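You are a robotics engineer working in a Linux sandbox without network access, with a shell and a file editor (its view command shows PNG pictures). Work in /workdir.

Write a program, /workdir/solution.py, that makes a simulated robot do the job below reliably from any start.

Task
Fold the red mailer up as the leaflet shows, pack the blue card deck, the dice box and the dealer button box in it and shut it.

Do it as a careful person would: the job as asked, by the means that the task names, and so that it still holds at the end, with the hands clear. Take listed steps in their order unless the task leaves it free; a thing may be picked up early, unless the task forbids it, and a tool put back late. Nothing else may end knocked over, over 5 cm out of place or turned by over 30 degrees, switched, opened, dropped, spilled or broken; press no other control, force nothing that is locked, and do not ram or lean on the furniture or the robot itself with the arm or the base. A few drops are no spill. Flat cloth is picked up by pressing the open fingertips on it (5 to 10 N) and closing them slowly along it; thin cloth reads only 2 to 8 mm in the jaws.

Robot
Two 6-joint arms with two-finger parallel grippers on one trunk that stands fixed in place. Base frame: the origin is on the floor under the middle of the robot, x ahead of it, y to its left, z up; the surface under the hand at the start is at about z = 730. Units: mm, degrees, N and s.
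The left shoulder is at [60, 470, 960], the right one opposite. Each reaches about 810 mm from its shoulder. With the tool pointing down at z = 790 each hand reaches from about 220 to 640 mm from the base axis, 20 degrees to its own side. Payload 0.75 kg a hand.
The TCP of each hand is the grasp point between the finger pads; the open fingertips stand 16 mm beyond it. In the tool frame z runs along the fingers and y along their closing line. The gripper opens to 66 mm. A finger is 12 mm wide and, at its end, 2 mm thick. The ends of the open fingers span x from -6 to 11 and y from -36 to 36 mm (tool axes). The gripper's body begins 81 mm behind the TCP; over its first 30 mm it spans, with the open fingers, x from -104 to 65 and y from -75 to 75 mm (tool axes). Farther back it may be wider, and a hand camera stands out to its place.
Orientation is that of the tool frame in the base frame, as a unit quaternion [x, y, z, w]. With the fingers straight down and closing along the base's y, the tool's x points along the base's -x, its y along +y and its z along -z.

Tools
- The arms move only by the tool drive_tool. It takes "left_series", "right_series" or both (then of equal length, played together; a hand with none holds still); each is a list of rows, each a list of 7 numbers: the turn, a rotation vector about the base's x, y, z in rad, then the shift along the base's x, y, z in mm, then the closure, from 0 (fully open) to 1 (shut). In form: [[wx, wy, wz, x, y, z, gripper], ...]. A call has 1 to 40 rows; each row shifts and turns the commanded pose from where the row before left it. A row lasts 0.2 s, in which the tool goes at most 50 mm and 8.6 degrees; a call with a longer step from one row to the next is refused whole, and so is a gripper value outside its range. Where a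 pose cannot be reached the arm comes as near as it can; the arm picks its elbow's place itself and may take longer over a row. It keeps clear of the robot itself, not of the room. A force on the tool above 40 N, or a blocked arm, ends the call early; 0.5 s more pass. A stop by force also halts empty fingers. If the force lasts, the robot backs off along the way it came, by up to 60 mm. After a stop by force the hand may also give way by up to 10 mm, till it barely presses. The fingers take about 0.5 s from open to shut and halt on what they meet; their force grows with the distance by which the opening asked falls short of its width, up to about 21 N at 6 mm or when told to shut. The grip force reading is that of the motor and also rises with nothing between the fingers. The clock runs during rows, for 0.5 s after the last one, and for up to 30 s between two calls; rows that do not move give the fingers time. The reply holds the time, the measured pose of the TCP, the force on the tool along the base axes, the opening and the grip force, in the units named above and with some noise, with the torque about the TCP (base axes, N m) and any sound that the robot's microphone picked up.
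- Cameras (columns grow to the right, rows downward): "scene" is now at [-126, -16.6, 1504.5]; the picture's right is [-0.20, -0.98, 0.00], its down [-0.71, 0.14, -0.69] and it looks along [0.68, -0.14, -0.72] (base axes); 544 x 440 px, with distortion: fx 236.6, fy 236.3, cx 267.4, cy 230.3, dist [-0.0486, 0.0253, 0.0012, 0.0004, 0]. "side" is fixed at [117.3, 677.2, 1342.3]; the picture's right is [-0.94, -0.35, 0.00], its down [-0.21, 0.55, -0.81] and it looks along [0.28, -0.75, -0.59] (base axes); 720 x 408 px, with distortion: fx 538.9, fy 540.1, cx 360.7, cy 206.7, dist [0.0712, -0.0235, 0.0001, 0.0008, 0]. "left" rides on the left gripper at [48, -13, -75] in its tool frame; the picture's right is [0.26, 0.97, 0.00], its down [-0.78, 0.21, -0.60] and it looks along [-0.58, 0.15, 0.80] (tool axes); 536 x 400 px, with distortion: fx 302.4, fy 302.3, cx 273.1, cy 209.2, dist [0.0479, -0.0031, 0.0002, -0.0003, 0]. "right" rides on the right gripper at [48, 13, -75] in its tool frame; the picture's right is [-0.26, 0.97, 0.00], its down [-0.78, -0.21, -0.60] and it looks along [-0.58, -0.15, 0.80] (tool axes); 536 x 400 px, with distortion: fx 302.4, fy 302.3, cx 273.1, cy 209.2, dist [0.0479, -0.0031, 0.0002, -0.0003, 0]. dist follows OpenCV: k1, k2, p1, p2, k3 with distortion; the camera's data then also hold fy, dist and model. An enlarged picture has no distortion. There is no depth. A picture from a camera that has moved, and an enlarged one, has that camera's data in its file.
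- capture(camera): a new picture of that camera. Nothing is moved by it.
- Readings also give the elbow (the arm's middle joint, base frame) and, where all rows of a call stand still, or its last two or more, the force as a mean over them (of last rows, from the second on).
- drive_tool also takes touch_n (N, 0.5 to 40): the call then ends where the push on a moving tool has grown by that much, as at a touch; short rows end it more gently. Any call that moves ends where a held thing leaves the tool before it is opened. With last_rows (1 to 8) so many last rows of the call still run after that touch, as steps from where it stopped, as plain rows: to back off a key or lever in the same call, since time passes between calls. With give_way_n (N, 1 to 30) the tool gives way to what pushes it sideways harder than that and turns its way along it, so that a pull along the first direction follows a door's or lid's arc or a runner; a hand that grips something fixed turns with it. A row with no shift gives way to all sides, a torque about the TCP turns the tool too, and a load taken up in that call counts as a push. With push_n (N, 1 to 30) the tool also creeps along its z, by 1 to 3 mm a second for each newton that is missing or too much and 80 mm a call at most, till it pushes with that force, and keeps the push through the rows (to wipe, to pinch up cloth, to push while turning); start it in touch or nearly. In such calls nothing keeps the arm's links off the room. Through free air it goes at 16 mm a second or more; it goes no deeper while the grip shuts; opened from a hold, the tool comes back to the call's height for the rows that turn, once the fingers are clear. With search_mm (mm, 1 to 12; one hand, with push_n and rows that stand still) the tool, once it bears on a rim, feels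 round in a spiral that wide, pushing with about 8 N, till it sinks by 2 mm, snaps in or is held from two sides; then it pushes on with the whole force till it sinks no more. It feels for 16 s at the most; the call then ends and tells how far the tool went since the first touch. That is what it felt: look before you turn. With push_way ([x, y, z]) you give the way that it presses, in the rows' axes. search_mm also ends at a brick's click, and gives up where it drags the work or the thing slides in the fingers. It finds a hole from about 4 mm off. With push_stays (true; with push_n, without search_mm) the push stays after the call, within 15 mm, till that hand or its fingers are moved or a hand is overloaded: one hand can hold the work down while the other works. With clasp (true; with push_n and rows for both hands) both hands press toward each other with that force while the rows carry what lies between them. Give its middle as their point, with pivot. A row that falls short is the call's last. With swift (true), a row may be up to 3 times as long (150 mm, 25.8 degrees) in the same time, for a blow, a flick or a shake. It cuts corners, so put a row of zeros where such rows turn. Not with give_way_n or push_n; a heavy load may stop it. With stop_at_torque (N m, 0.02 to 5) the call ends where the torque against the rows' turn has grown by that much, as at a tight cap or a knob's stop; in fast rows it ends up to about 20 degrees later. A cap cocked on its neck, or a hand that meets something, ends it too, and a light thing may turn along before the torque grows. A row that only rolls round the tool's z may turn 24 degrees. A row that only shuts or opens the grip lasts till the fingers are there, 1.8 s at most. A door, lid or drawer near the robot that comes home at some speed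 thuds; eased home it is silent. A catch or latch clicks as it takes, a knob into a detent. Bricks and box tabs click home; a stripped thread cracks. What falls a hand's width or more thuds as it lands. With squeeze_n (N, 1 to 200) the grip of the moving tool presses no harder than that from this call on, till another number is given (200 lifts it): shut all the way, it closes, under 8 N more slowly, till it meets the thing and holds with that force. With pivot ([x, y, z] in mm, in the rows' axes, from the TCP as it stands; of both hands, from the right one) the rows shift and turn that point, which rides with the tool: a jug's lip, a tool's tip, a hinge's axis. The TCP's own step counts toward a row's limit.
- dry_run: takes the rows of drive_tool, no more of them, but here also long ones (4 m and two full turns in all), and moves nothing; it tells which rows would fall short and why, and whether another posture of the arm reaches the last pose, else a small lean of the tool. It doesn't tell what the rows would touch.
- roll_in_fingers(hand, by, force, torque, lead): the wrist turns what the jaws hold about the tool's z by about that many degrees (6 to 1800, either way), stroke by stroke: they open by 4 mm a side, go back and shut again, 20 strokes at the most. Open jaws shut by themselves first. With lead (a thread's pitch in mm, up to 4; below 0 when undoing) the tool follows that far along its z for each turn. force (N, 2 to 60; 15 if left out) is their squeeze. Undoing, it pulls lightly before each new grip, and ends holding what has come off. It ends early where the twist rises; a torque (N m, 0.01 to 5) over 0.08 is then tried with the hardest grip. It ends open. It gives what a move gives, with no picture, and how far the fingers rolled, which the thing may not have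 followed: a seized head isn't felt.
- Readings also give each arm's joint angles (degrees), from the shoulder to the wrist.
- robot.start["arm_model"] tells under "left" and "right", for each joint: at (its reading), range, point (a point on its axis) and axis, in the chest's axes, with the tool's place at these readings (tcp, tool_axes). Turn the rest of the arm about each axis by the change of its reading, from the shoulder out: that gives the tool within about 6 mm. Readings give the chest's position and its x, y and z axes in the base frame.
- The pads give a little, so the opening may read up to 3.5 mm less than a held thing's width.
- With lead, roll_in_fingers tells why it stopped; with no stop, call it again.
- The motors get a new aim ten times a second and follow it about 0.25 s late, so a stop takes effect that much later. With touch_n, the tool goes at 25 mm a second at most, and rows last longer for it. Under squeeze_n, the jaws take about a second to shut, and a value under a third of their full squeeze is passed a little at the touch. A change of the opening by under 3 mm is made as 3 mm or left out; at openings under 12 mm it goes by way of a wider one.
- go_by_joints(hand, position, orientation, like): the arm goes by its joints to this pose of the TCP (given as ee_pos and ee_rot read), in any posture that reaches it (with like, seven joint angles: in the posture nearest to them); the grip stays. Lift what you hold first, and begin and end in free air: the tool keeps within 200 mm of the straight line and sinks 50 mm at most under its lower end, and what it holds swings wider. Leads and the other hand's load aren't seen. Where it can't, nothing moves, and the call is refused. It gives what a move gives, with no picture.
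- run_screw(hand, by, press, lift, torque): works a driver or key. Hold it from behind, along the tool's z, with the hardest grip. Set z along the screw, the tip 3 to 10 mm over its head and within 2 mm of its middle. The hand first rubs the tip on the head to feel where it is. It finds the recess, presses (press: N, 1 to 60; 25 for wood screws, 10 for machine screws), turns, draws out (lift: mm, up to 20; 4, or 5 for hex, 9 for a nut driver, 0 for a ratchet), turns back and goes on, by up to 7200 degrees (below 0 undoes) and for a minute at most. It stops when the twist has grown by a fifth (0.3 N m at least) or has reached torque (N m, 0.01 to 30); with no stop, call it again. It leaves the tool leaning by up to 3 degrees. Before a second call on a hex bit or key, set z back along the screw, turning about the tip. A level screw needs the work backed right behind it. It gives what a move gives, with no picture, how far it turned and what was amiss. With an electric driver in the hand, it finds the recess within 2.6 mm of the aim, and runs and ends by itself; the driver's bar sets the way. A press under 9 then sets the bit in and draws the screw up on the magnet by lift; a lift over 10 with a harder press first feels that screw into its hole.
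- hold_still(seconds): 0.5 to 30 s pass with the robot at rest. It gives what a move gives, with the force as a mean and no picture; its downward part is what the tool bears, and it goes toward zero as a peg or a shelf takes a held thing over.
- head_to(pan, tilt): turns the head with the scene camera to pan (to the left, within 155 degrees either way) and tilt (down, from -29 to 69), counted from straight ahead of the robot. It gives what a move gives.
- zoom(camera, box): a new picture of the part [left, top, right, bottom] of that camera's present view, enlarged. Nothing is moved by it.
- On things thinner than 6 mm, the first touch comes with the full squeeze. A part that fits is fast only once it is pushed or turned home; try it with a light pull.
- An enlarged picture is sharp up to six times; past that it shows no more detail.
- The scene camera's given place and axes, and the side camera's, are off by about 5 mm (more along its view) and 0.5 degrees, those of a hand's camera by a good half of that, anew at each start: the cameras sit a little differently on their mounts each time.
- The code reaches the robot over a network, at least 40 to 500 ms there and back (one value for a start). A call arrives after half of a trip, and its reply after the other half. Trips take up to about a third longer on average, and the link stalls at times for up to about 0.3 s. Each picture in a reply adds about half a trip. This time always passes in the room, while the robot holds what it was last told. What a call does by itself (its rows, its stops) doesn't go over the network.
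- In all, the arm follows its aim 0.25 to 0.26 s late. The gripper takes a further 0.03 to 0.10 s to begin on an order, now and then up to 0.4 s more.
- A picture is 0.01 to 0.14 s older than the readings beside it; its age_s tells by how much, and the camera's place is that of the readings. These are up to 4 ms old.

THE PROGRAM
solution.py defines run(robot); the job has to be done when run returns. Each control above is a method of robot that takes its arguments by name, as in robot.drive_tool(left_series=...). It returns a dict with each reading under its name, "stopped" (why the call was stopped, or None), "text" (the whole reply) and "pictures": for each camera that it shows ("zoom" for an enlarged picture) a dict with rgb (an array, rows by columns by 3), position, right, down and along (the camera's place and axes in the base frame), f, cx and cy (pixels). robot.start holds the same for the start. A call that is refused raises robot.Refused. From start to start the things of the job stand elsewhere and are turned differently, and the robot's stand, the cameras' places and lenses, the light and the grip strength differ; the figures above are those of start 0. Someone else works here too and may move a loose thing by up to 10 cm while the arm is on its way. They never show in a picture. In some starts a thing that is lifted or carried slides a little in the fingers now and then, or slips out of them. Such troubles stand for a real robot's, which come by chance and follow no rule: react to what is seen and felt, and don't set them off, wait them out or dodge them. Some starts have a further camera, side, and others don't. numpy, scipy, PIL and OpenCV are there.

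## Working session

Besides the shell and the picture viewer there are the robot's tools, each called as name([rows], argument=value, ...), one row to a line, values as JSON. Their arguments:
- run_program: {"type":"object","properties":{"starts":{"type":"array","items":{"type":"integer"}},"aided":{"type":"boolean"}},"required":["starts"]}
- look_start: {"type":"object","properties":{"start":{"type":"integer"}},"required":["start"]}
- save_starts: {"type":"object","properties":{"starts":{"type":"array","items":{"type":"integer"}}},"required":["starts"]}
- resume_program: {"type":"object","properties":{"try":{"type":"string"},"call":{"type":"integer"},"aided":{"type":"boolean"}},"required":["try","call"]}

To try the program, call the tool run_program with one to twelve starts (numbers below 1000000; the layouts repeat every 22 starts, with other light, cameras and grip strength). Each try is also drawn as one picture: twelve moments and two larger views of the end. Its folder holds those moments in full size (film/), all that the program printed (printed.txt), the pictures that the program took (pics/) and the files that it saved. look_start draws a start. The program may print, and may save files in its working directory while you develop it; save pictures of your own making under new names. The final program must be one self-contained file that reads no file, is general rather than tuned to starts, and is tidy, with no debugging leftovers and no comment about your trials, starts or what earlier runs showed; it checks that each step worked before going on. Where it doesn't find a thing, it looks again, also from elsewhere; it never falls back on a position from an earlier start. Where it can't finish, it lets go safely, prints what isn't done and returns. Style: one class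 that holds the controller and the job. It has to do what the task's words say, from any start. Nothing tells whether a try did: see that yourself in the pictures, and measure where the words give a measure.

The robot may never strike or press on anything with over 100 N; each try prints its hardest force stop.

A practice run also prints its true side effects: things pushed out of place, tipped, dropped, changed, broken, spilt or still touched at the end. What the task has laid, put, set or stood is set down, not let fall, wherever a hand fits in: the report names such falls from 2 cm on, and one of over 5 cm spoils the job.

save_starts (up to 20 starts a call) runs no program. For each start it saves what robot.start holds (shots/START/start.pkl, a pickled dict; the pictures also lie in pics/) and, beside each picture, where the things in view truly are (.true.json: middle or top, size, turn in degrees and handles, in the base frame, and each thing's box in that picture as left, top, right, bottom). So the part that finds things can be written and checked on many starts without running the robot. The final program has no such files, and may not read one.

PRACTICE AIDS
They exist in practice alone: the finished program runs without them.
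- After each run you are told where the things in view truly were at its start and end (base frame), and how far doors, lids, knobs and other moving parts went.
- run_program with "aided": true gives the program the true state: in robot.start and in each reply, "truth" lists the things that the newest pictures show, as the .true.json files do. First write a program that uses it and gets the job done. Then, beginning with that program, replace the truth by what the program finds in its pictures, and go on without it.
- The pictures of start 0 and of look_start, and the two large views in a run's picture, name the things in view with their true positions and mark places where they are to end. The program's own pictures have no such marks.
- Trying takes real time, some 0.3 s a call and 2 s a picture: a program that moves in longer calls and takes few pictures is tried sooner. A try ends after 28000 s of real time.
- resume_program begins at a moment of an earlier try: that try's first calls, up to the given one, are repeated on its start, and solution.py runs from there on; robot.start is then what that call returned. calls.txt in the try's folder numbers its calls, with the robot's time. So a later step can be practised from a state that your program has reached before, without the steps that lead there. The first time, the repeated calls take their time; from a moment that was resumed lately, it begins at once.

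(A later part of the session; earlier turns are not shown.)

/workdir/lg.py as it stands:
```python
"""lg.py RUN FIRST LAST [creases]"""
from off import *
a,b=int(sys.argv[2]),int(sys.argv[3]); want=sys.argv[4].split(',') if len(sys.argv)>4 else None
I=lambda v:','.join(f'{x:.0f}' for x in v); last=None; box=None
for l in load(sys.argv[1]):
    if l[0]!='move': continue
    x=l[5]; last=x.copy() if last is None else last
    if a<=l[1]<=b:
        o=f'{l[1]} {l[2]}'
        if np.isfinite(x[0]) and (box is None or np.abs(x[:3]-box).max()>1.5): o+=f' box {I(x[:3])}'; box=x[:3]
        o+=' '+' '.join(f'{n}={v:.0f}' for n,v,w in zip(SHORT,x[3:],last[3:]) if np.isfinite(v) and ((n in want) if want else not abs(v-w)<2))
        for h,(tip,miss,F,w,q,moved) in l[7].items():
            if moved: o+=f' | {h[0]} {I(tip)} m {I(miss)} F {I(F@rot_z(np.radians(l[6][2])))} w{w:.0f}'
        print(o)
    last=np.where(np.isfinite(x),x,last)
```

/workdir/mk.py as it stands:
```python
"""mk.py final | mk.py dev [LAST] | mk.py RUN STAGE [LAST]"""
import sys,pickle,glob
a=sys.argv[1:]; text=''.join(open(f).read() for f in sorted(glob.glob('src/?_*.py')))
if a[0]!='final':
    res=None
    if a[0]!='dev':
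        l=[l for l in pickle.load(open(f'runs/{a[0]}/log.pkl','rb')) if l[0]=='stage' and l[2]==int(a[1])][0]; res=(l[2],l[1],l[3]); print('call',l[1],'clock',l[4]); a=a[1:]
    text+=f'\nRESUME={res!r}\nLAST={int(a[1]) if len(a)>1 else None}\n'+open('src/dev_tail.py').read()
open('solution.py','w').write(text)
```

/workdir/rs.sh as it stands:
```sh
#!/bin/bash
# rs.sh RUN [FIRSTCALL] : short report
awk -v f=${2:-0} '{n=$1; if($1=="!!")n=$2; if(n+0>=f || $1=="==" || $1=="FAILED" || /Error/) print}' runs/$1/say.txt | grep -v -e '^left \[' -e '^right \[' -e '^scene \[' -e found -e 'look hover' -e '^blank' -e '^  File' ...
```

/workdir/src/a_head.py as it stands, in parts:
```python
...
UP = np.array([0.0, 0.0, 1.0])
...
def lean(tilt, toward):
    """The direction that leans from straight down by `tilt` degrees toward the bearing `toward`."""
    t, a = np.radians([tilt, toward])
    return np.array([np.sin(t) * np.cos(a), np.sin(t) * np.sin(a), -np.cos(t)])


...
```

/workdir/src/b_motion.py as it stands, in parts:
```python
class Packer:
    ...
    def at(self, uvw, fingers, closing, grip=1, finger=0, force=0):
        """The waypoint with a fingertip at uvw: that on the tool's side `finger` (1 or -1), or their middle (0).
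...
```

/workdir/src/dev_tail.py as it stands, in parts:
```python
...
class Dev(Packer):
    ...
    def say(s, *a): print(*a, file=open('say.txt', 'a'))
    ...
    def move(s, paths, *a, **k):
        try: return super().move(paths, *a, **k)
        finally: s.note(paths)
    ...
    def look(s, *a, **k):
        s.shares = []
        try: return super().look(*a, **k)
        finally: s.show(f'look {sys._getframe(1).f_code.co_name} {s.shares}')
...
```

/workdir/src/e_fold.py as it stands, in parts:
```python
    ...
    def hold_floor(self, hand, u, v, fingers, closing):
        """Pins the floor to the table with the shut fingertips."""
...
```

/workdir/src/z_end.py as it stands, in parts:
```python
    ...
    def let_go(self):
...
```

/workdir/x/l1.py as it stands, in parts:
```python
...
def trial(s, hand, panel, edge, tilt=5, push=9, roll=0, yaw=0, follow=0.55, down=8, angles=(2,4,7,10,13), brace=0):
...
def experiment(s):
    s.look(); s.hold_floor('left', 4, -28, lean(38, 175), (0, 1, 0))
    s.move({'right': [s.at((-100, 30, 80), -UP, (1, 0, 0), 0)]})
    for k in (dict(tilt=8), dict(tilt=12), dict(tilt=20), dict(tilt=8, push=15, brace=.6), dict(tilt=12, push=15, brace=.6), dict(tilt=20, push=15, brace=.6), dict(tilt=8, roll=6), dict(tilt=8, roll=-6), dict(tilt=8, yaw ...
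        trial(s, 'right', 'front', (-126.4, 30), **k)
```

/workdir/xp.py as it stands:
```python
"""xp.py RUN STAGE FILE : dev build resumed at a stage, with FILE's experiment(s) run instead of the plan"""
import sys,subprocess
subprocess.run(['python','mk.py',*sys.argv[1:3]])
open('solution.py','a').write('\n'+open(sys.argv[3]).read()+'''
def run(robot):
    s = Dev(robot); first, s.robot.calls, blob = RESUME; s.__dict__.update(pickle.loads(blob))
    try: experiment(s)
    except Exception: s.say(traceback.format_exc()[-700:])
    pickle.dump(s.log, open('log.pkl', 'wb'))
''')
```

View /workdir/runs/054_start7/film.png

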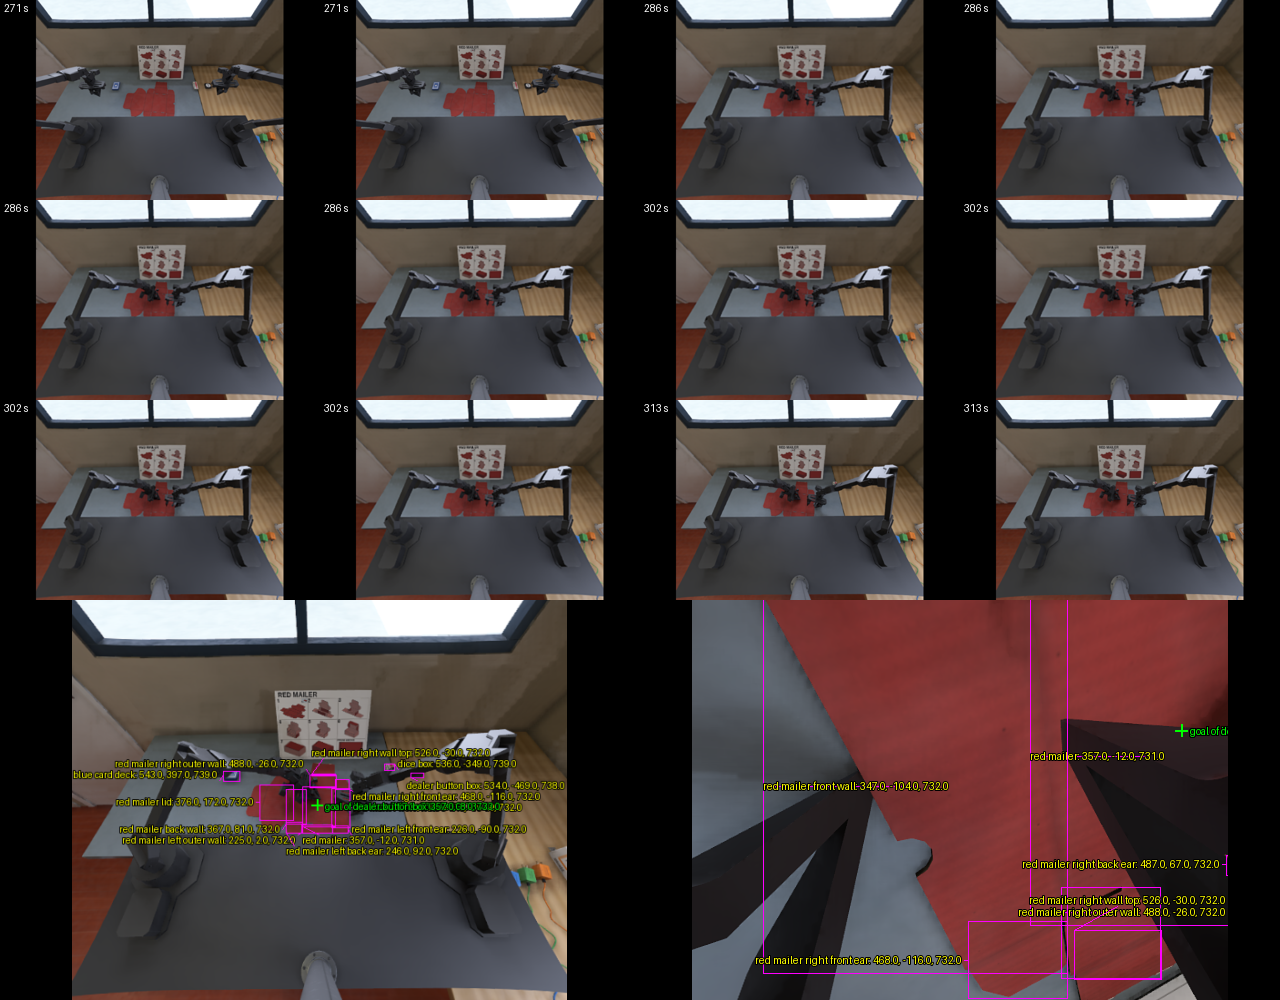

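```bash
cd /workdir && python - <<'E'
t=open('x/l1.py').read()
t=t.replace("""        trial(s, 'right', 'front', (-126.4, 30), **k)""","""        try: trial(s, 'right', 'front', (-126.4, 30), **k)
        except InterruptedError:
            s.say(k, s.now['text'][:900]); s.let_go(); s.look(); s.hold_floor('left', 4, -28, lean(38, 175), (0, 1, 0))
            s.move({'right': [s.at((-100, 30, 80), -UP, (1, 0, 0), 0)]})""").replace("(dict(tilt=8), dict(tilt=12), dict(tilt=20),","(dict(tilt=8, push=12), dict(tilt=20),")
open('x/l1.py','w').write(t)
E
python xp.py 052_start7 3 x/l1.py
```

```text
call 138 clock 271.0
```

resume_program(try="052_start7", call=138, aided=true)

```text
start 7: the program ran to its end; ended at 429 s after 97 calls; force stops 1, the hardest at 40 N; side effects: mo box is still touched; picture: runs/055_start7/film.png
truly, at the start (base frame, mm): red mailer middle [352.0, 54.0, 731.0], turned -130.0 degrees; blue card deck middle [563.0, 269.0, 739.0], turned 141.0 degrees; red mailer inside top [355.0, 51.0, 733.0], turned -130.0 degrees; dice box middle [571.0, -299.0, 739.0], turned -64.0 degrees; dealer button box middle [320.0, -342.0, 738.0], turned 137.0 degrees; red mailer right lid wing middle [423.0, -150.0, 731.0], turned to 0.0 degrees (shut 90.0, open 0.0); red mailer right back ear middle [345.0, -98.0, 731.0], turned to 0.0 degrees (shut 90.0, open 0.0); red mailer front wall middle [280.0, 113.0, 731.0], turned to 0.0 degrees (shut 90.0, open 0.0); red mailer right front ear middle [204.0, 19.0, 731.0], turned to -0.0 degrees (shut 90.0, open 0.0); red mailer right outer wall middle [268.0, -48.0, 731.0], turned to -0.0 degrees (shut 90.0, open 0.0); red mailer right inner wall middle [220.0, -106.0, 731.0],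 turned to 0.0 degrees (shut 90.0, open 0.0); red mailer right wall top middle [244.0, -77.0, 731.0], turned to 0.0 degrees (shut 90.0, open 0.0); red mailer back wall middle [424.0, -6.0, 731.0], turned to -0.0 degrees (shut 90.0, open 0.0); red mailer left front ear middle [359.0, 206.0, 731.0], turned to -0.0 degrees (shut 90.0, open 0.0); red mailer left outer wall middle [436.0, 156.0, 731.0], turned to -0.0 degrees (shut 90.0, open 0.0); red mailer lid middle [494.0, -64.0, 731.0], turned to -0.0 degrees (shut 90.0, open 0.0)
truly, at the end (base frame, mm): red mailer middle [357.0, -11.0, 731.0], turned -7.0 degrees; blue card deck middle [543.0, 397.0, 739.0], turned 90.0 degrees; red mailer inside top [358.0, -7.0, 733.0], turned -7.0 degrees; dice box middle [536.0, -349.0, 739.0], turned -1.0 degrees; dealer button box middle [534.0, -469.0, 738.0], turned 180.0 degrees; red mailer front wall middle [345.0, -103.0, 732.0], turned to 0.4 degrees (shut 90.0, open 0.0); red mailer back wall middle [369.0, 82.0, 732.0], turned to 0.0 degrees (shut 90.0, open 0.0); red mailer left front ear middle [225.0, -86.0, 732.0], turned to 0.1 degrees (shut 90.0, open 0.0); red mailer right outer wall middle [488.0, -28.0, 732.0], turned to 0.6 degrees (shut 90.0, open 0.0); red mailer right back ear middle [489.0, 65.0, 732.0], turned to 0.3 degrees (shut 90.0, open 0.0); red mailer right front ear middle [466.0, -117.0, 732.0], turned to 0.1 degrees (shut 90.0, open 0.0); red mailer right wall top middle [525.0, -32.0, 732.0], turned to -0.1 degrees (shut 90.0, open 0.0); red mailer left outer wall middle [226.0, 6.0, 732.0], turned to 0.2 degrees (shut 90.0, open 0.0); red mailer left back ear middle [248.0, 95.0, 732.0], turned to 0.2 degrees (shut 90.0, open 0.0); red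 mailer lid middle [380.0, 172.0, 732.0], turned to -0.0 degrees (shut 90.0, open 0.0); red mailer right inner wall middle [562.0, -37.0, 732.0], turned to -0.1 degrees (shut 90.0, open 0.0)
truly, parts that move: red mailer right lid wing turns from 90 (shut) to 0 (open) degrees: 0 at the start, 0 to 0.4 on the way, 0.4 at the end; red mailer right back ear turns from 90 (shut) to 0 (open) degrees: 0 at the start, 0 to 0.3 on the way, 0.3 at the end; red mailer front wall turns from 90 (shut) to 0 (open) degrees: 0 at the start, 0 to 12 on the way, 0.4 at the end; red mailer right front ear turns from 90 (shut) to 0 (open) degrees: -0 at the start, -0 to 0.1 on the way, 0.1 at the end; red mailer right outer wall turns from 90 (shut) to 0 (open) degrees: -0 at the start, -0 to 0.6 on the way, 0.6 at the end; red mailer right inner wall turns from 90 (shut) to 0 (open) degrees: 0 at the start, -0.1 to 0 on the way, -0.1 at the end; red mailer right wall top turns from 90 (shut) to 0 (open) degrees: 0 at the start, -0.1 to 0 on the way, -0.1 at the end; red mailer back wall turns from 90 (shut) to 0 (open) degrees: -0 at the start, -0 to -0 on the way, 0 at the end
```

```bash
cd /workdir && grep -v look runs/055_start7/say.txt | cut -c1-220 | head -50
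```

```text
t8 p12 r0 y0 d8 [0.1 u124.5 w-2.1 F13,7][2.1 u124.4 w0.1 F15,0][5.0 u123.9 w3.9 F19,3][7.4 u123.9 w6.3 F18,2][9.6 u124.1 w9.0 F17,2][12.0 u122.9 w12.3 F18,1] rest 0.1 [355. -12.  84.]
t20 p9 r0 y0 d8 [0.0 u124.7 w-2.2 F9,5][1.2 u124.6 w-1.0 F6,-5][2.9 u124.1 w1.9 F5,-7][5.9 u124.2 w5.0 F9,-5][0.0 u115.9 w11.1 F3,-2][0.0 u115.5 w14.5 F6,-1] rest 0.0 [356. -12.  84.]
  !! 164 trial 1604 ['stopped in row 13 (left hand): the force on the tool passed its limit at 40 N (the readings are from after the stop); the commanded pose is now the measured one']
{'tilt': 8, 'push': 15, 'brace': 0.6} clock: 314.4
left_ee_pos: [383.1, -3.4, 745.2]
left_ee_rot: [-0.627, 0.707, -0.2, -0.259]
left_wrist_force: [-2.9, 3.3, 1.8]
left_wrist_torque: [-0.05, 0.03, -0.03]
left_gripper_width: 0.0
left_grasp_force: 0.0
left_joint angles: [45.5, 50.9, 0.0, 81.0, 55.6, 38.0, 86.3]
left_elbow: [250.0, 277.0, 1103.0]
right_ee_pos: [317.2, -108.6, 751.9]
right_ee_rot: [0.063, 0.996, 0.066, -0.009]
right_wrist_force: [1.0, 0.5, -0.4]
right_wrist_torque: [-0.07, 0.12, 0.05]
right_gripper_width: 65.9
right_grasp_force: 0.0
right_joint angles: [52.2, 35.1, 0.0, 102.5, 8.6, 37.1, 52.8]
right_elbow: [195.0, -295.1, 1171.1]
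left joints allow a turn about the tool's z of: [260.0, -90.0]
right joints allow a turn about the tool's z of: [120.0, -220.0]
chest position: [-0.1, -0.1, 960.0]
chest axes: [[1.0, 0.0, 0.0], [0.0, 1.0, 0.0], [0.0, 0.0, 1.0]]
head pan, tilt: [0.1, 58.0]
stops so far: 1, the hardest at 
t12 p15 r0 y0 d8 [0.0 u124.6 w-1.6 F19,9][0.8 u124.3 w-1.1 F18,-0][3.4 u124.0 w2.3 F20,1][7.1 u123.9 w6.5 F22,2][9.4 u123.8 w9.1 F21,3][11.4 u122.8 w11.5 F23,3] rest 0.1 [357. -12.  84.]
t20 p15 r0 y0 d8 [0.0 u124.4 w-2.0 F16,6][1.1 u123.6 w-0.4 F14,-4][2.6 u124.3 w1.0 F12,-7][5.5 u123.2 w5.2 F15,-4][9.3 u122.7 w9.9 F17,1][0.1 u106.8 w17.8 F4,0] rest 0.1 [357. -12.  83.]
t8 p9 r6 y0 d8 [0.1 u128.3 w-1.4 F15,14][2.2 u123.8 w1.0 F15,1][4.9 u123.5 w4.4 F15,2][0.2 u111.5 w10.8 F6,2][0.2 u112.5 w15.2 F9,2][0.2 u110.4 w18.0 F9,4] rest 0.2 [357. -11.  83.]
t8 p9 r-6 y0 d8 [0.1 u123.8 w-1.8 F11,6][1.6 u123.4 w-0.0 F14,0][4.7 u123.8 w3.6 F16,2][7.3 u123.3 w6.5 F17,2][9.8 u122.7 w9.7 F16,1][0.0 u110.5 w17.1 F8,1] rest 0.0 [357. -11.  83.]
t8 p9 r0 y10 d8 [0.0 u123.9 w-2.1 F7,7][2.4 u123.5 w0.8 F12,-1][5.0 u123.7 w3.8 F15,0][8.0 u123.3 w7.4 F15,2][0.0 u111.7 w14.4 F7,2][0.0 u112.0 w17.6 F9,3] rest 0.0 [357. -11.  83.]
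t8 p9 r0 y-10 d8 [0.0 u124.4 w-1.8 F10,7][1.8 u124.2 w0.4 F14,1][4.8 u124.7 w3.9 F17,2][8.1 u123.7 w7.5 F16,2][9.8 u123.8 w9.6 F15,1][0.0 u112.0 w17.3 F8,2] rest 0.0 [357. -11.  83.]
t8 p9 r0 y0 d16 [0.0 u133.0 w-2.7 F21,22][1.2 u123.0 w-0.3 F14,0][3.7 u122.9 w2.7 F14,1][0.4 u113.2 w10.2 F8,1][0.4 u111.9 w14.7 F10,2][0.4 u111.2 w17.9 F9,4] rest 0.4 [357. -11.  83.]
```

```bash
cd /workdir && python lg.py 052_start7 307 345 B,LID,TK | grep -e lift_edge  | cut -c1-120 | head -24;  python lg.py 052_start7 465 471 B,LID,TK | grep -e lift_edge  | cut -c1-120; python lg.py 052_start7 553 560 RO,RT,RI | grep -e lift_edge  | cut -c1-120
```

```text
313 lift_edge B=-0 LID=-0 TK=0 | l 278,1,35 m 0,1,-3 F 0,-1,3 w66
314 lift_edge B=-0 LID=-0 TK=0 | l 278,-0,11 m 1,-0,-0 F 2,5,4 w66
315 lift_edge B=0 LID=-0 TK=0 | l 266,3,0 m -3,3,-3 F 11,4,5 w66
316 lift_edge box 357,-20,82 B=4 LID=12 TK=12 | l 257,0,48 m 10,-0,-8 F 18,10,5 w66
317 lift_edge B=-0 LID=0 TK=-0 | l 287,-0,102 m -0,-0,0 F -5,-9,-2 w66
320 lift_edge B=-0 LID=0 TK=-0 | l 277,-1,38 m 0,-1,-0 F -1,-2,4 w66
321 lift_edge B=-0 LID=0 TK=-0 | l 277,0,11 m 0,1,-1 F -1,-1,2 w66
322 lift_edge B=-0 LID=0 TK=-0 | l 272,2,-0 m 3,2,-4 F 13,4,6 w66
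323 lift_edge B=2 LID=14 TK=13 | l 263,-2,47 m 15,-2,-8 F 20,8,5 w66
324 lift_edge B=0 LID=-1 TK=0 | l 287,-1,102 m -1,-1,1 F -5,-8,-4 w66
327 lift_edge B=0 LID=-1 TK=0 | l 278,-1,40 m 0,-1,1 F -1,-1,3 w66
328 lift_edge B=0 LID=-1 TK=0 | l 277,-1,12 m -0,-1,0 F 0,-2,4 w66
329 lift_edge B=0 LID=-1 TK=0 | l 272,2,-0 m 3,1,-4 F 15,3,10 w66
330 lift_edge B=1 LID=14 TK=14 | l 263,0,43 m 16,-0,-11 F 20,9,5 w66
331 lift_edge B=-0 LID=0 TK=-0 | l 287,0,100 m 0,0,-0 F -4,-8,-4 w66
334 lift_edge B=-0 LID=0 TK=-0 | l 278,0,38 m 0,0,-1 F -0,-2,4 w66
335 lift_edge B=-0 LID=0 TK=-0 | l 277,1,10 m -0,1,-1 F -0,-1,4 w66
336 lift_edge B=-0 LID=0 TK=-0 | l 277,0,10 m 0,0,-1 F -1,-3,-4 w66
337 lift_edge B=-0 LID=0 TK=-0 | l 277,-0,13 m 0,-0,1 F -1,-2,-6 w66
338 lift_edge B=-0 LID=0 TK=-0 | l 272,1,-0 m 3,1,-4 F 17,3,8 w66
339 lift_edge box 358,-22,81 B=0 LID=15 TK=15 | l 263,-0,45 m 15,-1,-9 F 21,11,6 w66
340 lift_edge B=-0 LID=0 TK=1 | l 287,1,100 m -0,1,-0 F -4,-9,-3 w66
465 lift_edge box 355,-13,87 B=0 LID=-1 TK=1 | l 277,-2,38 m -1,-2,-0 F 0,-1,4 w66
466 lift_edge B=0 LID=-1 TK=1 | l 277,0,12 m -0,0,0 F -1,-2,3 w66
467 lift_edge B=0 LID=-1 TK=1 | l 271,1,0 m 2,1,-3 F 17,4,6 w66
468 lift_edge B=-0 LID=3 TK=58 | l 244,-0,43 m -5,0,-6 F 11,4,4 w66
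469 lift_edge B=-0 LID=0 TK=26 | l 288,-1,96 m 0,-1,0 F -5,-8,-4 w66
553 lift_edge box 357,0,0 RO=0 RT=-0 RI=-0 | r 2,-216,38 m 2,-2,-1 F 1,1,4 w66
554 lift_edge RO=0 RT=-0 RI=-0 | r -2,-214,11 m -2,0,-1 F 0,0,5 w66
555 lift_edge RO=0 RT=-0 RI=-0 | r -0,-215,11 m -0,-0,-1 F -1,-1,0 w66
556 lift_edge RO=0 RT=-0 RI=-0 | r -4,-204,-0 m -4,2,-4 F -4,-12,3 w66
557 lift_edge RO=-0 RT=14 RI=33 | r -2,-185,36 m -2,2,-3 F -8,-15,6 w66
558 lift_edge RO=0 RT=-2 RI=10 | r 2,-224,85 m 2,0,1 F 7,6,-2 w66
```

```bash
cd /workdir
python lg.py 052_start7 569 600 F,B,RO,RT,RI,RFE,RBE | cut -c1-150; echo; python lg.py 052_start3 290 324 F,B,RO,RT,RI,RFE,RBE | grep -e bend -e latch | cut -c1-150
```

```text
569 hold_lid box 358,0,0 RFE=84 RBE=82 RO=39 RT=1 RI=13 | l 134,173,100 m -1,-2,2 F -7,3,5 w66
570 hold_lid B=56 RFE=84 RO=39 RT=1 RI=13 | l 136,72,98 m 0,0,0 F -7,3,5 w66
571 hold_lid B=56 RFE=84 RO=39 RT=1 RI=13 | l 137,72,99 m 2,-0,1 F -7,5,7 w2
572 hold_lid B=88 RO=36 RT=1 RI=13 | l 69,74,124 m 5,2,-1 F 6,-1,10 w2
574 bend_knee B=88 RO=36 RT=1 RI=13 | r -13,-240,72 m -2,1,1 F -5,-1,4 w66
575 bend_knee B=88 RFE=90 RBE=90 RO=90 RT=5 RI=17 | r -11,-103,71 m 0,0,1 F -6,-6,4 w66
576 bend_knee box 358,2,0 F=81 B=88 RFE=94 RBE=90 RO=90 RT=70 RI=39 | r -10,-74,54 m 1,3,4 F -2,-6,4 w49
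577 bend_knee box 357,4,-1 F=81 RFE=89 RBE=89 RO=88 RT=55 RI=25 | r -9,-85,77 m 2,2,3 F 5,8,-3 w26
579 move F=82 B=87 RFE=89 RBE=89 RO=88 RT=78 RI=69 | r -11,-85,49 m 0,3,2 F -3,-7,4 w25
579 bend_knee F=82 B=87 RFE=89 RBE=89 RO=88 RT=78 RI=69 | r -11,-85,49 m 0,3,2 F -3,-7,4 w25
580 latch_side box 358,3,1 F=82 B=87 RFE=89 RBE=89 RO=89 RT=79 RI=77 | r -12,-79,12 m -1,2,1 F -4,-6,4 w40
581 latch_side F=83 B=89 RFE=90 RBE=90 RO=90 RT=68 RI=112 | r -10,-92,11 m 1,2,-0 F 6,11,-4 w8
582 latch_side box 361,0,2 F=82 RFE=90 RBE=90 RO=90 RT=67 RI=105 | r -13,-96,34 m -2,-1,-2 F 3,6,-6 w20
583 latch_side F=83 RFE=90 RBE=90 RO=90 RT=69 RI=111 | r -12,-94,36 m -0,0,-0 F -2,-1,1 w9
584 latch_side box 363,1,2 F=83 RFE=90 RBE=90 RO=90 RT=71 RI=109 | r -10,-94,24 m 1,0,2 F -2,-1,25 w9
585 latch_side box 361,-1,2 F=83 RFE=90 RBE=90 RO=90 RT=66 RI=108 | r -13,-98,33 m -2,-3,-3 F -0,1,-6 w20
586 latch_side F=83 RFE=90 RBE=90 RO=90 RT=68 RI=112 | r -13,-96,34 m -2,-2,-2 F -3,-4,0 w9
587 latch_side F=83 B=89 RFE=90 RBE=90 RO=90 RT=72 RI=108 | r -13,-95,13 m -2,-1,-9 F 0,-0,16 w9
588 latch_side F=83 RFE=90 RBE=90 RO=90 RT=66 RI=107 | r -14,-96,34 m -3,-1,-2 F 0,3,-6 w20
589 latch_side box 363,0,2 F=83 RFE=90 RBE=90 RO=90 RT=68 RI=112 | r -13,-94,35 m -2,-0,-1 F -3,-3,1 w9
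590 latch_side F=83 B=89 RFE=90 RBE=90 RO=90 RT=70 RI=110 | r -12,-95,16 m -1,-0,-5 F 0,2,24 w9
591 latch_side F=83 B=89 RFE=90 RBE=90 RO=90 RT=66 RI=106 | r -12,-94,23 m -1,0,-1 F 4,7,-5 w23
592 latch_side box 360,-2,2 F=82 RFE=84 RBE=85 RO=52 RT=45 RI=67 | r -11,-97,85 m 0,-2,-3 F -1,1,-4 w23
593 latch_side F=82 RFE=84 RBE=85 RO=52 RT=45 RI=67 | r -11,-94,86 m 0,-2,-2 F -5,-8,1 w0
594 latch_side F=82 RFE=84 RBE=85 RO=51 RT=45 RI=67 | r -11,-93,88 m -0,-1,-0 F -2,-4,-2 w0
595 latch_side box 360,1,2 F=82 RFE=85 RBE=85 RO=52 RT=43 RI=73 | r -11,-89,75 m -0,3,2 F 0,2,25 w0
596 release B=87 RFE=80 RBE=84 RO=48 RT=44 RI=67 | r -11,-92,93 m -0,0,-2 F -0,-1,-5 w0
597 retire F=82 B=87 | r -66,-401,183 m 1,-0,-1 F 6,3,0 w0
598 release box 362,-3,5 F=81 B=71 RT=44 | l 83,201,147 m 15,2,22 F 6,-2,-7 w46
599 retire RFE=80 RO=48 RT=44 RI=66 | l -39,401,208 m 14,2,24 F 8,-1,0 w46

298 bend_knee B=87 RO=35 RT=1 RI=14 | r -11,-241,72 m -0,-0,1 F -5,-2,4 w66
299 bend_knee B=87 RFE=90 RBE=90 RO=90 RT=5 RI=18 | r -10,-103,72 m 1,-0,1 F -5,-5,4 w66
300 bend_knee box 350,9,1 F=81 B=87 RFE=94 RBE=90 RO=90 RT=71 RI=40 | r -9,-75,55 m 2,2,5 F -5,-7,4 w49
301 bend_knee F=81 RFE=89 RBE=89 RO=87 RT=57 RI=25 | r -10,-86,77 m 1,2,3 F 4,9,-2 w25
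302 bend_knee F=82 B=87 RFE=94 RBE=90 RO=90 RT=78 RI=62 | r -10,-84,53 m 1,4,6 F -5,-7,7 w26
303 latch_side F=83 B=87 RFE=89 RBE=89 RO=89 RT=80 RI=74 | r -10,-78,14 m 1,2,3 F -4,-7,4 w40
304 latch_side box 352,12,1 F=83 B=87 RFE=90 RBE=90 RO=90 RT=69 RI=111 | r -8,-90,13 m 3,4,2 F 7,11,1 w8
305 latch_side F=83 RFE=90 RBE=90 RO=90 RT=68 RI=109 | r -10,-94,37 m 1,1,1 F 3,6,-6 w20
306 latch_side box 351,9,2 F=83 RFE=90 RBE=90 RO=90 RT=69 RI=111 | r -11,-93,38 m 0,1,2 F -4,-7,-0 w9
307 latch_side F=83 B=87 RFE=90 RBE=90 RO=90 RT=73 RI=107 | r -11,-93,18 m -0,1,-4 F 2,3,14 w9
308 latch_side F=83 RFE=90 RBE=90 RO=90 RT=72 RI=107 | r -11,-96,36 m -0,-1,-0 F 3,6,-6 w20
309 latch_side F=83 RFE=90 RBE=90 RO=90 RT=72 RI=108 | r -12,-94,37 m -1,-0,1 F -5,-6,-0 w9
310 latch_side box 351,7,2 F=83 B=87 RFE=90 RBE=90 RO=90 RT=74 RI=106 | r -12,-94,14 m -1,-0,-8 F 1,3,16 w9
311 latch_side F=83 RFE=90 RBE=90 RO=90 RT=73 RI=106 | r -11,-97,36 m -0,-2,-0 F 4,4,-5 w20
312 latch_side F=83 RFE=90 RBE=90 RO=90 RT=73 RI=108 | r -10,-94,38 m 1,-0,2 F -6,-10,2 w9
313 latch_side F=83 B=87 RFE=90 RBE=90 RO=90 RT=75 RI=105 | r -11,-95,16 m 0,-1,-6 F -0,-1,21 w9
314 latch_side F=83 B=87 RFE=90 RBE=90 RO=90 RT=74 RI=105 | r -11,-94,24 m 0,0,0 F 4,7,-5 w23
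315 latch_side B=87 RFE=90 RBE=90 RO=90 RT=74 RI=105 | r -11,-96,88 m 0,-2,0 F 0,0,-5 w23
316 latch_side B=87 RFE=90 RBE=90 RO=90 RT=74 RI=105 | r -9,-94,89 m 2,-2,1 F -6,-8,1 w0
317 latch_side F=83 RFE=90 RBE=90 RO=90 RT=74 RI=105 | r -12,-91,87 m -1,1,-1 F -3,-8,2 w0
318 latch_side B=87 RFE=90 RBE=90 RO=90 RT=74 RI=105 | r -12,-93,88 m -1,-1,-0 F -0,0,-3 w0
319 latch_side F=86 RFE=90 RBE=90 RO=90 RT=83 RI=96 | r -10,-91,71 m 1,1,-1 F -2,-1,20 w0
```

```bash
cd /workdir && python lg.py 052_start7 289 305 F,LFE,RFE | cut -c1-150; echo;  python lg.py 052_start7 477 498 B,LID,F | cut -c1-150
```

```text
289 fold_front box 358,-13,83 F=11 LFE=0 RFE=0 | r -128,41,60 m -2,-1,-1 F -4,3,4 w66
290 fold_front F=11 LFE=0 RFE=0 | r -122,40,31 m -2,-2,-1 F -4,3,5 w66
291 fold_front F=11 LFE=0 RFE=0 | r -120,43,31 m 0,1,-1 F 2,-5,-3 w66
292 fold_front F=11 LFE=0 RFE=0 | r -94,42,31 m -0,0,-0 F -6,3,4 w66
293 sweep F=27 LFE=0 RFE=0 | l 5,-28,-1 m 0,-0,-4 F 3,1,22 w0 | r -89,44,48 m 2,2,3 F 1,-2,-10 w66
294 sweep F=34 LFE=0 RFE=0 | l 5,-28,-1 m 0,-0,-4 F 4,1,23 w0 | r -85,43,57 m 1,1,1 F -3,-1,-12 w66
295 sweep F=50 LFE=0 RFE=0 | l 5,-28,-1 m 0,-1,-4 F 5,1,21 w0 | r -73,43,69 m -1,1,-1 F -5,0,-11 w66
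296 sweep F=74 LFE=0 RFE=0 | l 6,-28,-1 m 0,-1,-4 F 8,4,23 w0 | r -57,43,74 m 0,1,2 F -6,2,-6 w50
297 sweep F=92 LFE=0 RFE=0 | l 5,-28,-1 m 0,-1,-4 F 6,2,24 w0 | r -43,43,69 m 1,1,2 F -11,3,4 w34
298 sweep F=111 LFE=0 RFE=0 | l 5,-28,-0 m -0,-1,-4 F 5,2,24 w0 | r -24,44,62 m -0,2,0 F -11,4,4 w34
299 sweep F=130 LFE=0 RFE=0 | l 5,-28,-0 m -0,-1,-4 F 5,3,23 w0 | r -8,42,50 m -1,0,0 F -10,4,4 w34
300 sweep F=143 LFE=-17 RFE=-17 | l 5,-28,-1 m 0,-1,-4 F 4,3,24 w0 | r 1,42,41 m -2,-0,3 F -13,4,12 w34
301 sweep F=152 LFE=-45 RFE=-45 | l 5,-28,-1 m 0,-1,-4 F 5,2,23 w0 | r 7,42,34 m -1,0,7 F -15,6,18 w34
302 fold_front F=81 LFE=-26 RFE=-26 | l 5,-28,-1 m 0,-1,-4 F 6,7,24 w0 | r -96,41,143 m -0,-1,1 F 6,-4,-5 w53
303 release F=81 LFE=-26 RFE=-26 | l 6,-26,112 m 1,1,-3 F -1,-0,-5 w0
304 release F=81 LFE=-26 RFE=-26 | r -132,42,178 m -0,-0,2 F 6,-5,-4 w53
305 retire F=81 LFE=-26 RFE=-26 | l 403,105,182 m 0,0,-2 F -2,-5,-0 w0 | r -393,14,184 m -1,-0,0 F 1,-1,-4 w53

477 hold_floor box 356,-13,87 F=66 B=-0 | r -25,2,113 m -1,2,-2 F -11,7,0 w0
479 hold_floor F=66 B=-0 | r -22,1,16 m 2,1,1 F -1,-0,2 w0
480 hold_floor F=66 B=-0 | r -24,-1,1 m -0,-1,-2 F 3,-1,24 w0
481 fold_back F=50 B=-0 | r -24,0,2 m 0,0,-1 F 1,-3,17 w0
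482 raise_lid F=50 B=-0 LID=-0 | l 295,1,71 m -0,1,0 F 1,5,3 w66
483 raise_lid F=50 B=-0 LID=-0 | l 290,-1,42 m -0,-1,0 F 2,4,4 w66
484 raise_lid F=50 B=-0 LID=0 | l 258,0,38 m -0,0,-1 F 2,5,3 w66
485 sweep F=50 B=23 LID=12 | l 218,0,151 m 0,0,-1 F 2,-0,-7 w66 | r -24,0,2 m 0,0,-1 F -2,-0,16 w0
486 sweep F=50 B=82 LID=11 | l 24,1,241 m -0,1,-2 F 7,6,0 w66 | r -25,0,2 m -1,0,-1 F 0,-3,16 w0
487 raise_lid F=50 B=34 LID=1 | l 303,-0,139 m -0,-0,0 F -2,5,3 w66
489 push_back_wall F=50 B=34 LID=1 | l 220,-1,92 m -2,-1,3 F 2,5,4 w0
490 sweep F=50 B=76 LID=2 | l 85,-1,98 m -1,-1,2 F 6,5,6 w0 | r -24,1,3 m 0,0,-0 F -3,1,16 w0
491 sweep F=50 B=110 LID=2 | l 38,1,62 m -2,1,3 F 4,-0,-4 w0 | r -24,0,3 m 0,0,-0 F -0,-1,17 w0
492 sweep F=50 B=127 LID=2 | l 21,1,52 m -3,1,1 F 8,5,6 w0 | r -24,1,2 m 0,1,-1 F -2,-0,19 w0
493 sweep F=50 B=136 LID=-12 | l 13,0,45 m -2,0,2 F 11,5,12 w0 | r -24,0,2 m 0,0,-1 F -3,-2,17 w0
494 sweep F=50 B=144 LID=-26 | l 7,1,37 m -1,1,4 F 16,10,17 w0 | r -25,-0,2 m -0,-0,-1 F -3,-1,16 w0
495 push_back_wall F=50 B=70 LID=-9 | l 246,1,101 m -1,1,-1 F -1,-5,-7 w0 | r -25,0,3 m -0,-0,-1 F -1,1,18 w0
496 release F=50 B=70 LID=-9 | l 295,0,116 m -0,0,-1 F -1,-1,-6 w0
497 release F=65 B=70 LID=-9 | r -24,1,112 m 1,1,-3 F 0,-1,-6 w0
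498 retire F=65 B=70 LID=-9 | l 408,80,184 m 0,1,0 F -0,-7,-0 w0 | r -391,36,183 m 0,-1,-1 F 3,-6,1 w0
```

```bash
cd /workdir && python lg.py 052_start7 90 138 F | grep -A1 slide | grep -v -e release -e '^--' | cut -c1-170 | tail -16; python lg.py 052_start3 407 437 F | cut -c1-120 | head -30; ./rs.sh 052_start3 407 | grep -v == | head -5 | cut -c1-120; grep found runs/052_start3/say.txt | tail -3
```

```text
94 slide box 300,6,11  | l -94,11,-1 m -4,-1,-4 F 1,2,4 w0 | r 149,-58,0 m 1,-1,-3 F -3,-14,15 w0
99 slide F=0 | l 181,90,14 m 1,0,-1 F 0,1,2 w0 | r -39,-72,14 m 1,-2,-1 F 2,0,3 w0
101 slide F=0 | l 178,91,-0 m -2,1,-3 F -2,3,17 w0 | r -42,-71,0 m -1,-1,-3 F -4,-7,18 w0
102 slide box 342,-5,60 F=0 | l 62,172,-1 m -2,4,-4 F 8,-1,5 w0 | r 90,-101,1 m -3,1,-2 F -13,-5,17 w0
107 slide F=0 | l 179,-10,15 m -1,0,0 F 1,1,4 w0 | r -62,11,14 m -2,1,-1 F -1,0,3 w0
109 slide F=0 | l 179,-9,-0 m -1,1,-3 F 1,4,15 w0 | r -61,11,0 m -1,0,-3 F -7,2,18 w0
110 slide box 361,-9,77 F=0 | l 162,75,-1 m 4,2,-4 F 3,-9,6 w0 | r -53,-34,0 m 1,9,-3 F -11,9,16 w0
115 slide F=-0 | l 160,11,14 m -0,1,-1 F 0,-1,3 w0 | r -39,-11,16 m 1,-1,1 F -1,-0,4 w0
117 slide F=0 | l 162,12,-0 m 2,2,-3 F 2,1,13 w0 | r -40,-10,1 m -0,-0,-2 F -3,1,16 w0
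118 slide box 359,-9,82 F=0 | l 157,71,-1 m 5,1,-4 F 1,-7,4 w0 | r -37,-5,1 m -1,-3,-2 F -9,-0,16 w0
123 slide F=0 | l 160,10,15 m -0,-0,0 F -1,-1,4 w0 | r -40,-11,15 m 0,-1,-0 F 2,-1,3 w0
125 slide F=0 | l 159,11,-1 m -1,1,-4 F 1,3,9 w0 | r -40,-9,1 m -0,1,-2 F -5,3,16 w0
126 slide box 355,-9,83 F=0 | l 160,44,-1 m 5,1,-4 F -2,-10,4 w0 | r -39,-10,0 m -1,4,-3 F -10,10,17 w0
131 slide F=0 | l 160,9,15 m -0,-1,0 F -0,-0,3 w0 | r -40,-7,14 m 0,3,-1 F -1,2,2 w0
133 slide F=0 | l 161,12,-1 m 1,2,-4 F 1,-2,15 w0 | r -41,-13,1 m -1,-3,-2 F -4,3,15 w0
134 slide F=0 | l 160,35,-0 m 4,1,-3 F -1,-10,4 w0 | r -40,-13,1 m 0,-1,-2 F -4,7,16 w0
412 retire box 352,2,2  | l -112,505,185 m 0,-1,1 F 5,-0,2 w66 | r -141,-494,184 m -0,0,0 F 6,-0,1 w46
414 pick  | r 110,-485,101 m -3,2,-3 F -8,0,2 w66
415 pick  | r 113,-489,104 m 0,-2,-1 F -2,2,-4 w66
417 pick  | r 143,-481,43 m -0,4,1 F -8,0,3 w66
418 pick  | r 144,-488,41 m 1,-3,-1 F -9,1,3 w66
419 pick  | r 143,-484,43 m 1,1,1 F 8,-0,-6 w66
421 pick  | r 166,-487,27 m -2,-1,0 F -8,3,3 w66
422 pick  | r 169,-485,27 m 1,1,-0 F -8,2,4 w66
423 pick  | r 168,-487,4 m -0,-1,-0 F -7,0,3 w66
424 pick  | r 170,-487,5 m 2,-1,1 F -2,0,2 w53
425 pick  | r 170,-489,20 m 1,-3,0 F 8,-2,-7 w53
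426 pack F=89 | r -9,-195,28 m -1,0,-2 F -2,-3,-4 w53
428 pack F=89 | r -5,27,98 m -1,-2,3 F -7,-13,1 w53
429 pack F=89 | r -4,29,95 m -0,1,-0 F -7,-14,0 w53
430 pack F=89 | r 2,28,46 m 2,-0,0 F -0,1,3 w53
431 pack F=89 | r -1,28,45 m -1,-0,-1 F 1,2,2 w53
432 pack F=89 | r -0,28,46 m -0,-0,-0 F -1,1,-3 w53
433 pack F=89 | r 1,30,27 m 1,2,3 F -4,-5,10 w53
434 release F=89 | r -19,-199,128 m 1,1,-2 F 5,7,-3 w64
435 retire F=89 | r -65,-393,183 m 3,3,-1 F 7,2,0 w64
 408 t918 pack [0.9] [356.6 -2.3 1.6] err [4.6 -4.3 -0.4] F=89 B=89 LID=-8 TK=26 LFE=90 LBE=90 LO=90 LT=87(-7) LI=93(+8)
 427 t942 pack [0.9] [356.6 -2.2 1.7] err [4.6 -4.2 -0.3] F=89 B=88 LID=-7 TK=26 LFE=90 LBE=90 LO=90 LT=87 LI=93(+8) RFE
 436 t961 pack [0.91] [356.6 -2.3 1.6] err [4.6 -4.3 -0.4] F=89 B=89 LID=-8 TK=26 LFE=90 LBE=90 LO=90 LT=87 LI=93 RFE=90
 438 t961 fold_flaps [0.9] [356.6 -2.3 1.6] err [4.6 -4.3 -0.4] F=89 B=89 LID=-8 TK=26 LFE=90 LBE=90 LO=90 LT=87(-7) LI=
 450 t996 fold_flaps [0.89] [361.2 -2.3 2.1] err [4.2 -5.3 0.1] F=90 B=89 LID=-6 TK=58 LFE=90 LBE=90 LO=90 LT=87(-7) LI=
367 found blue card deck [540. 396.   0.] ([535.0, 402.0, 739.0], 90.0, 0)
387 found dice box [ 561.7 -386.6  164. ] ([556.0, -379.0, 739.0], 164.0, 0)
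413 found dealer button box [ 547.5 -485.9  180. ] ([542.0, -478.0, 738.0], -180.0, 0)
```

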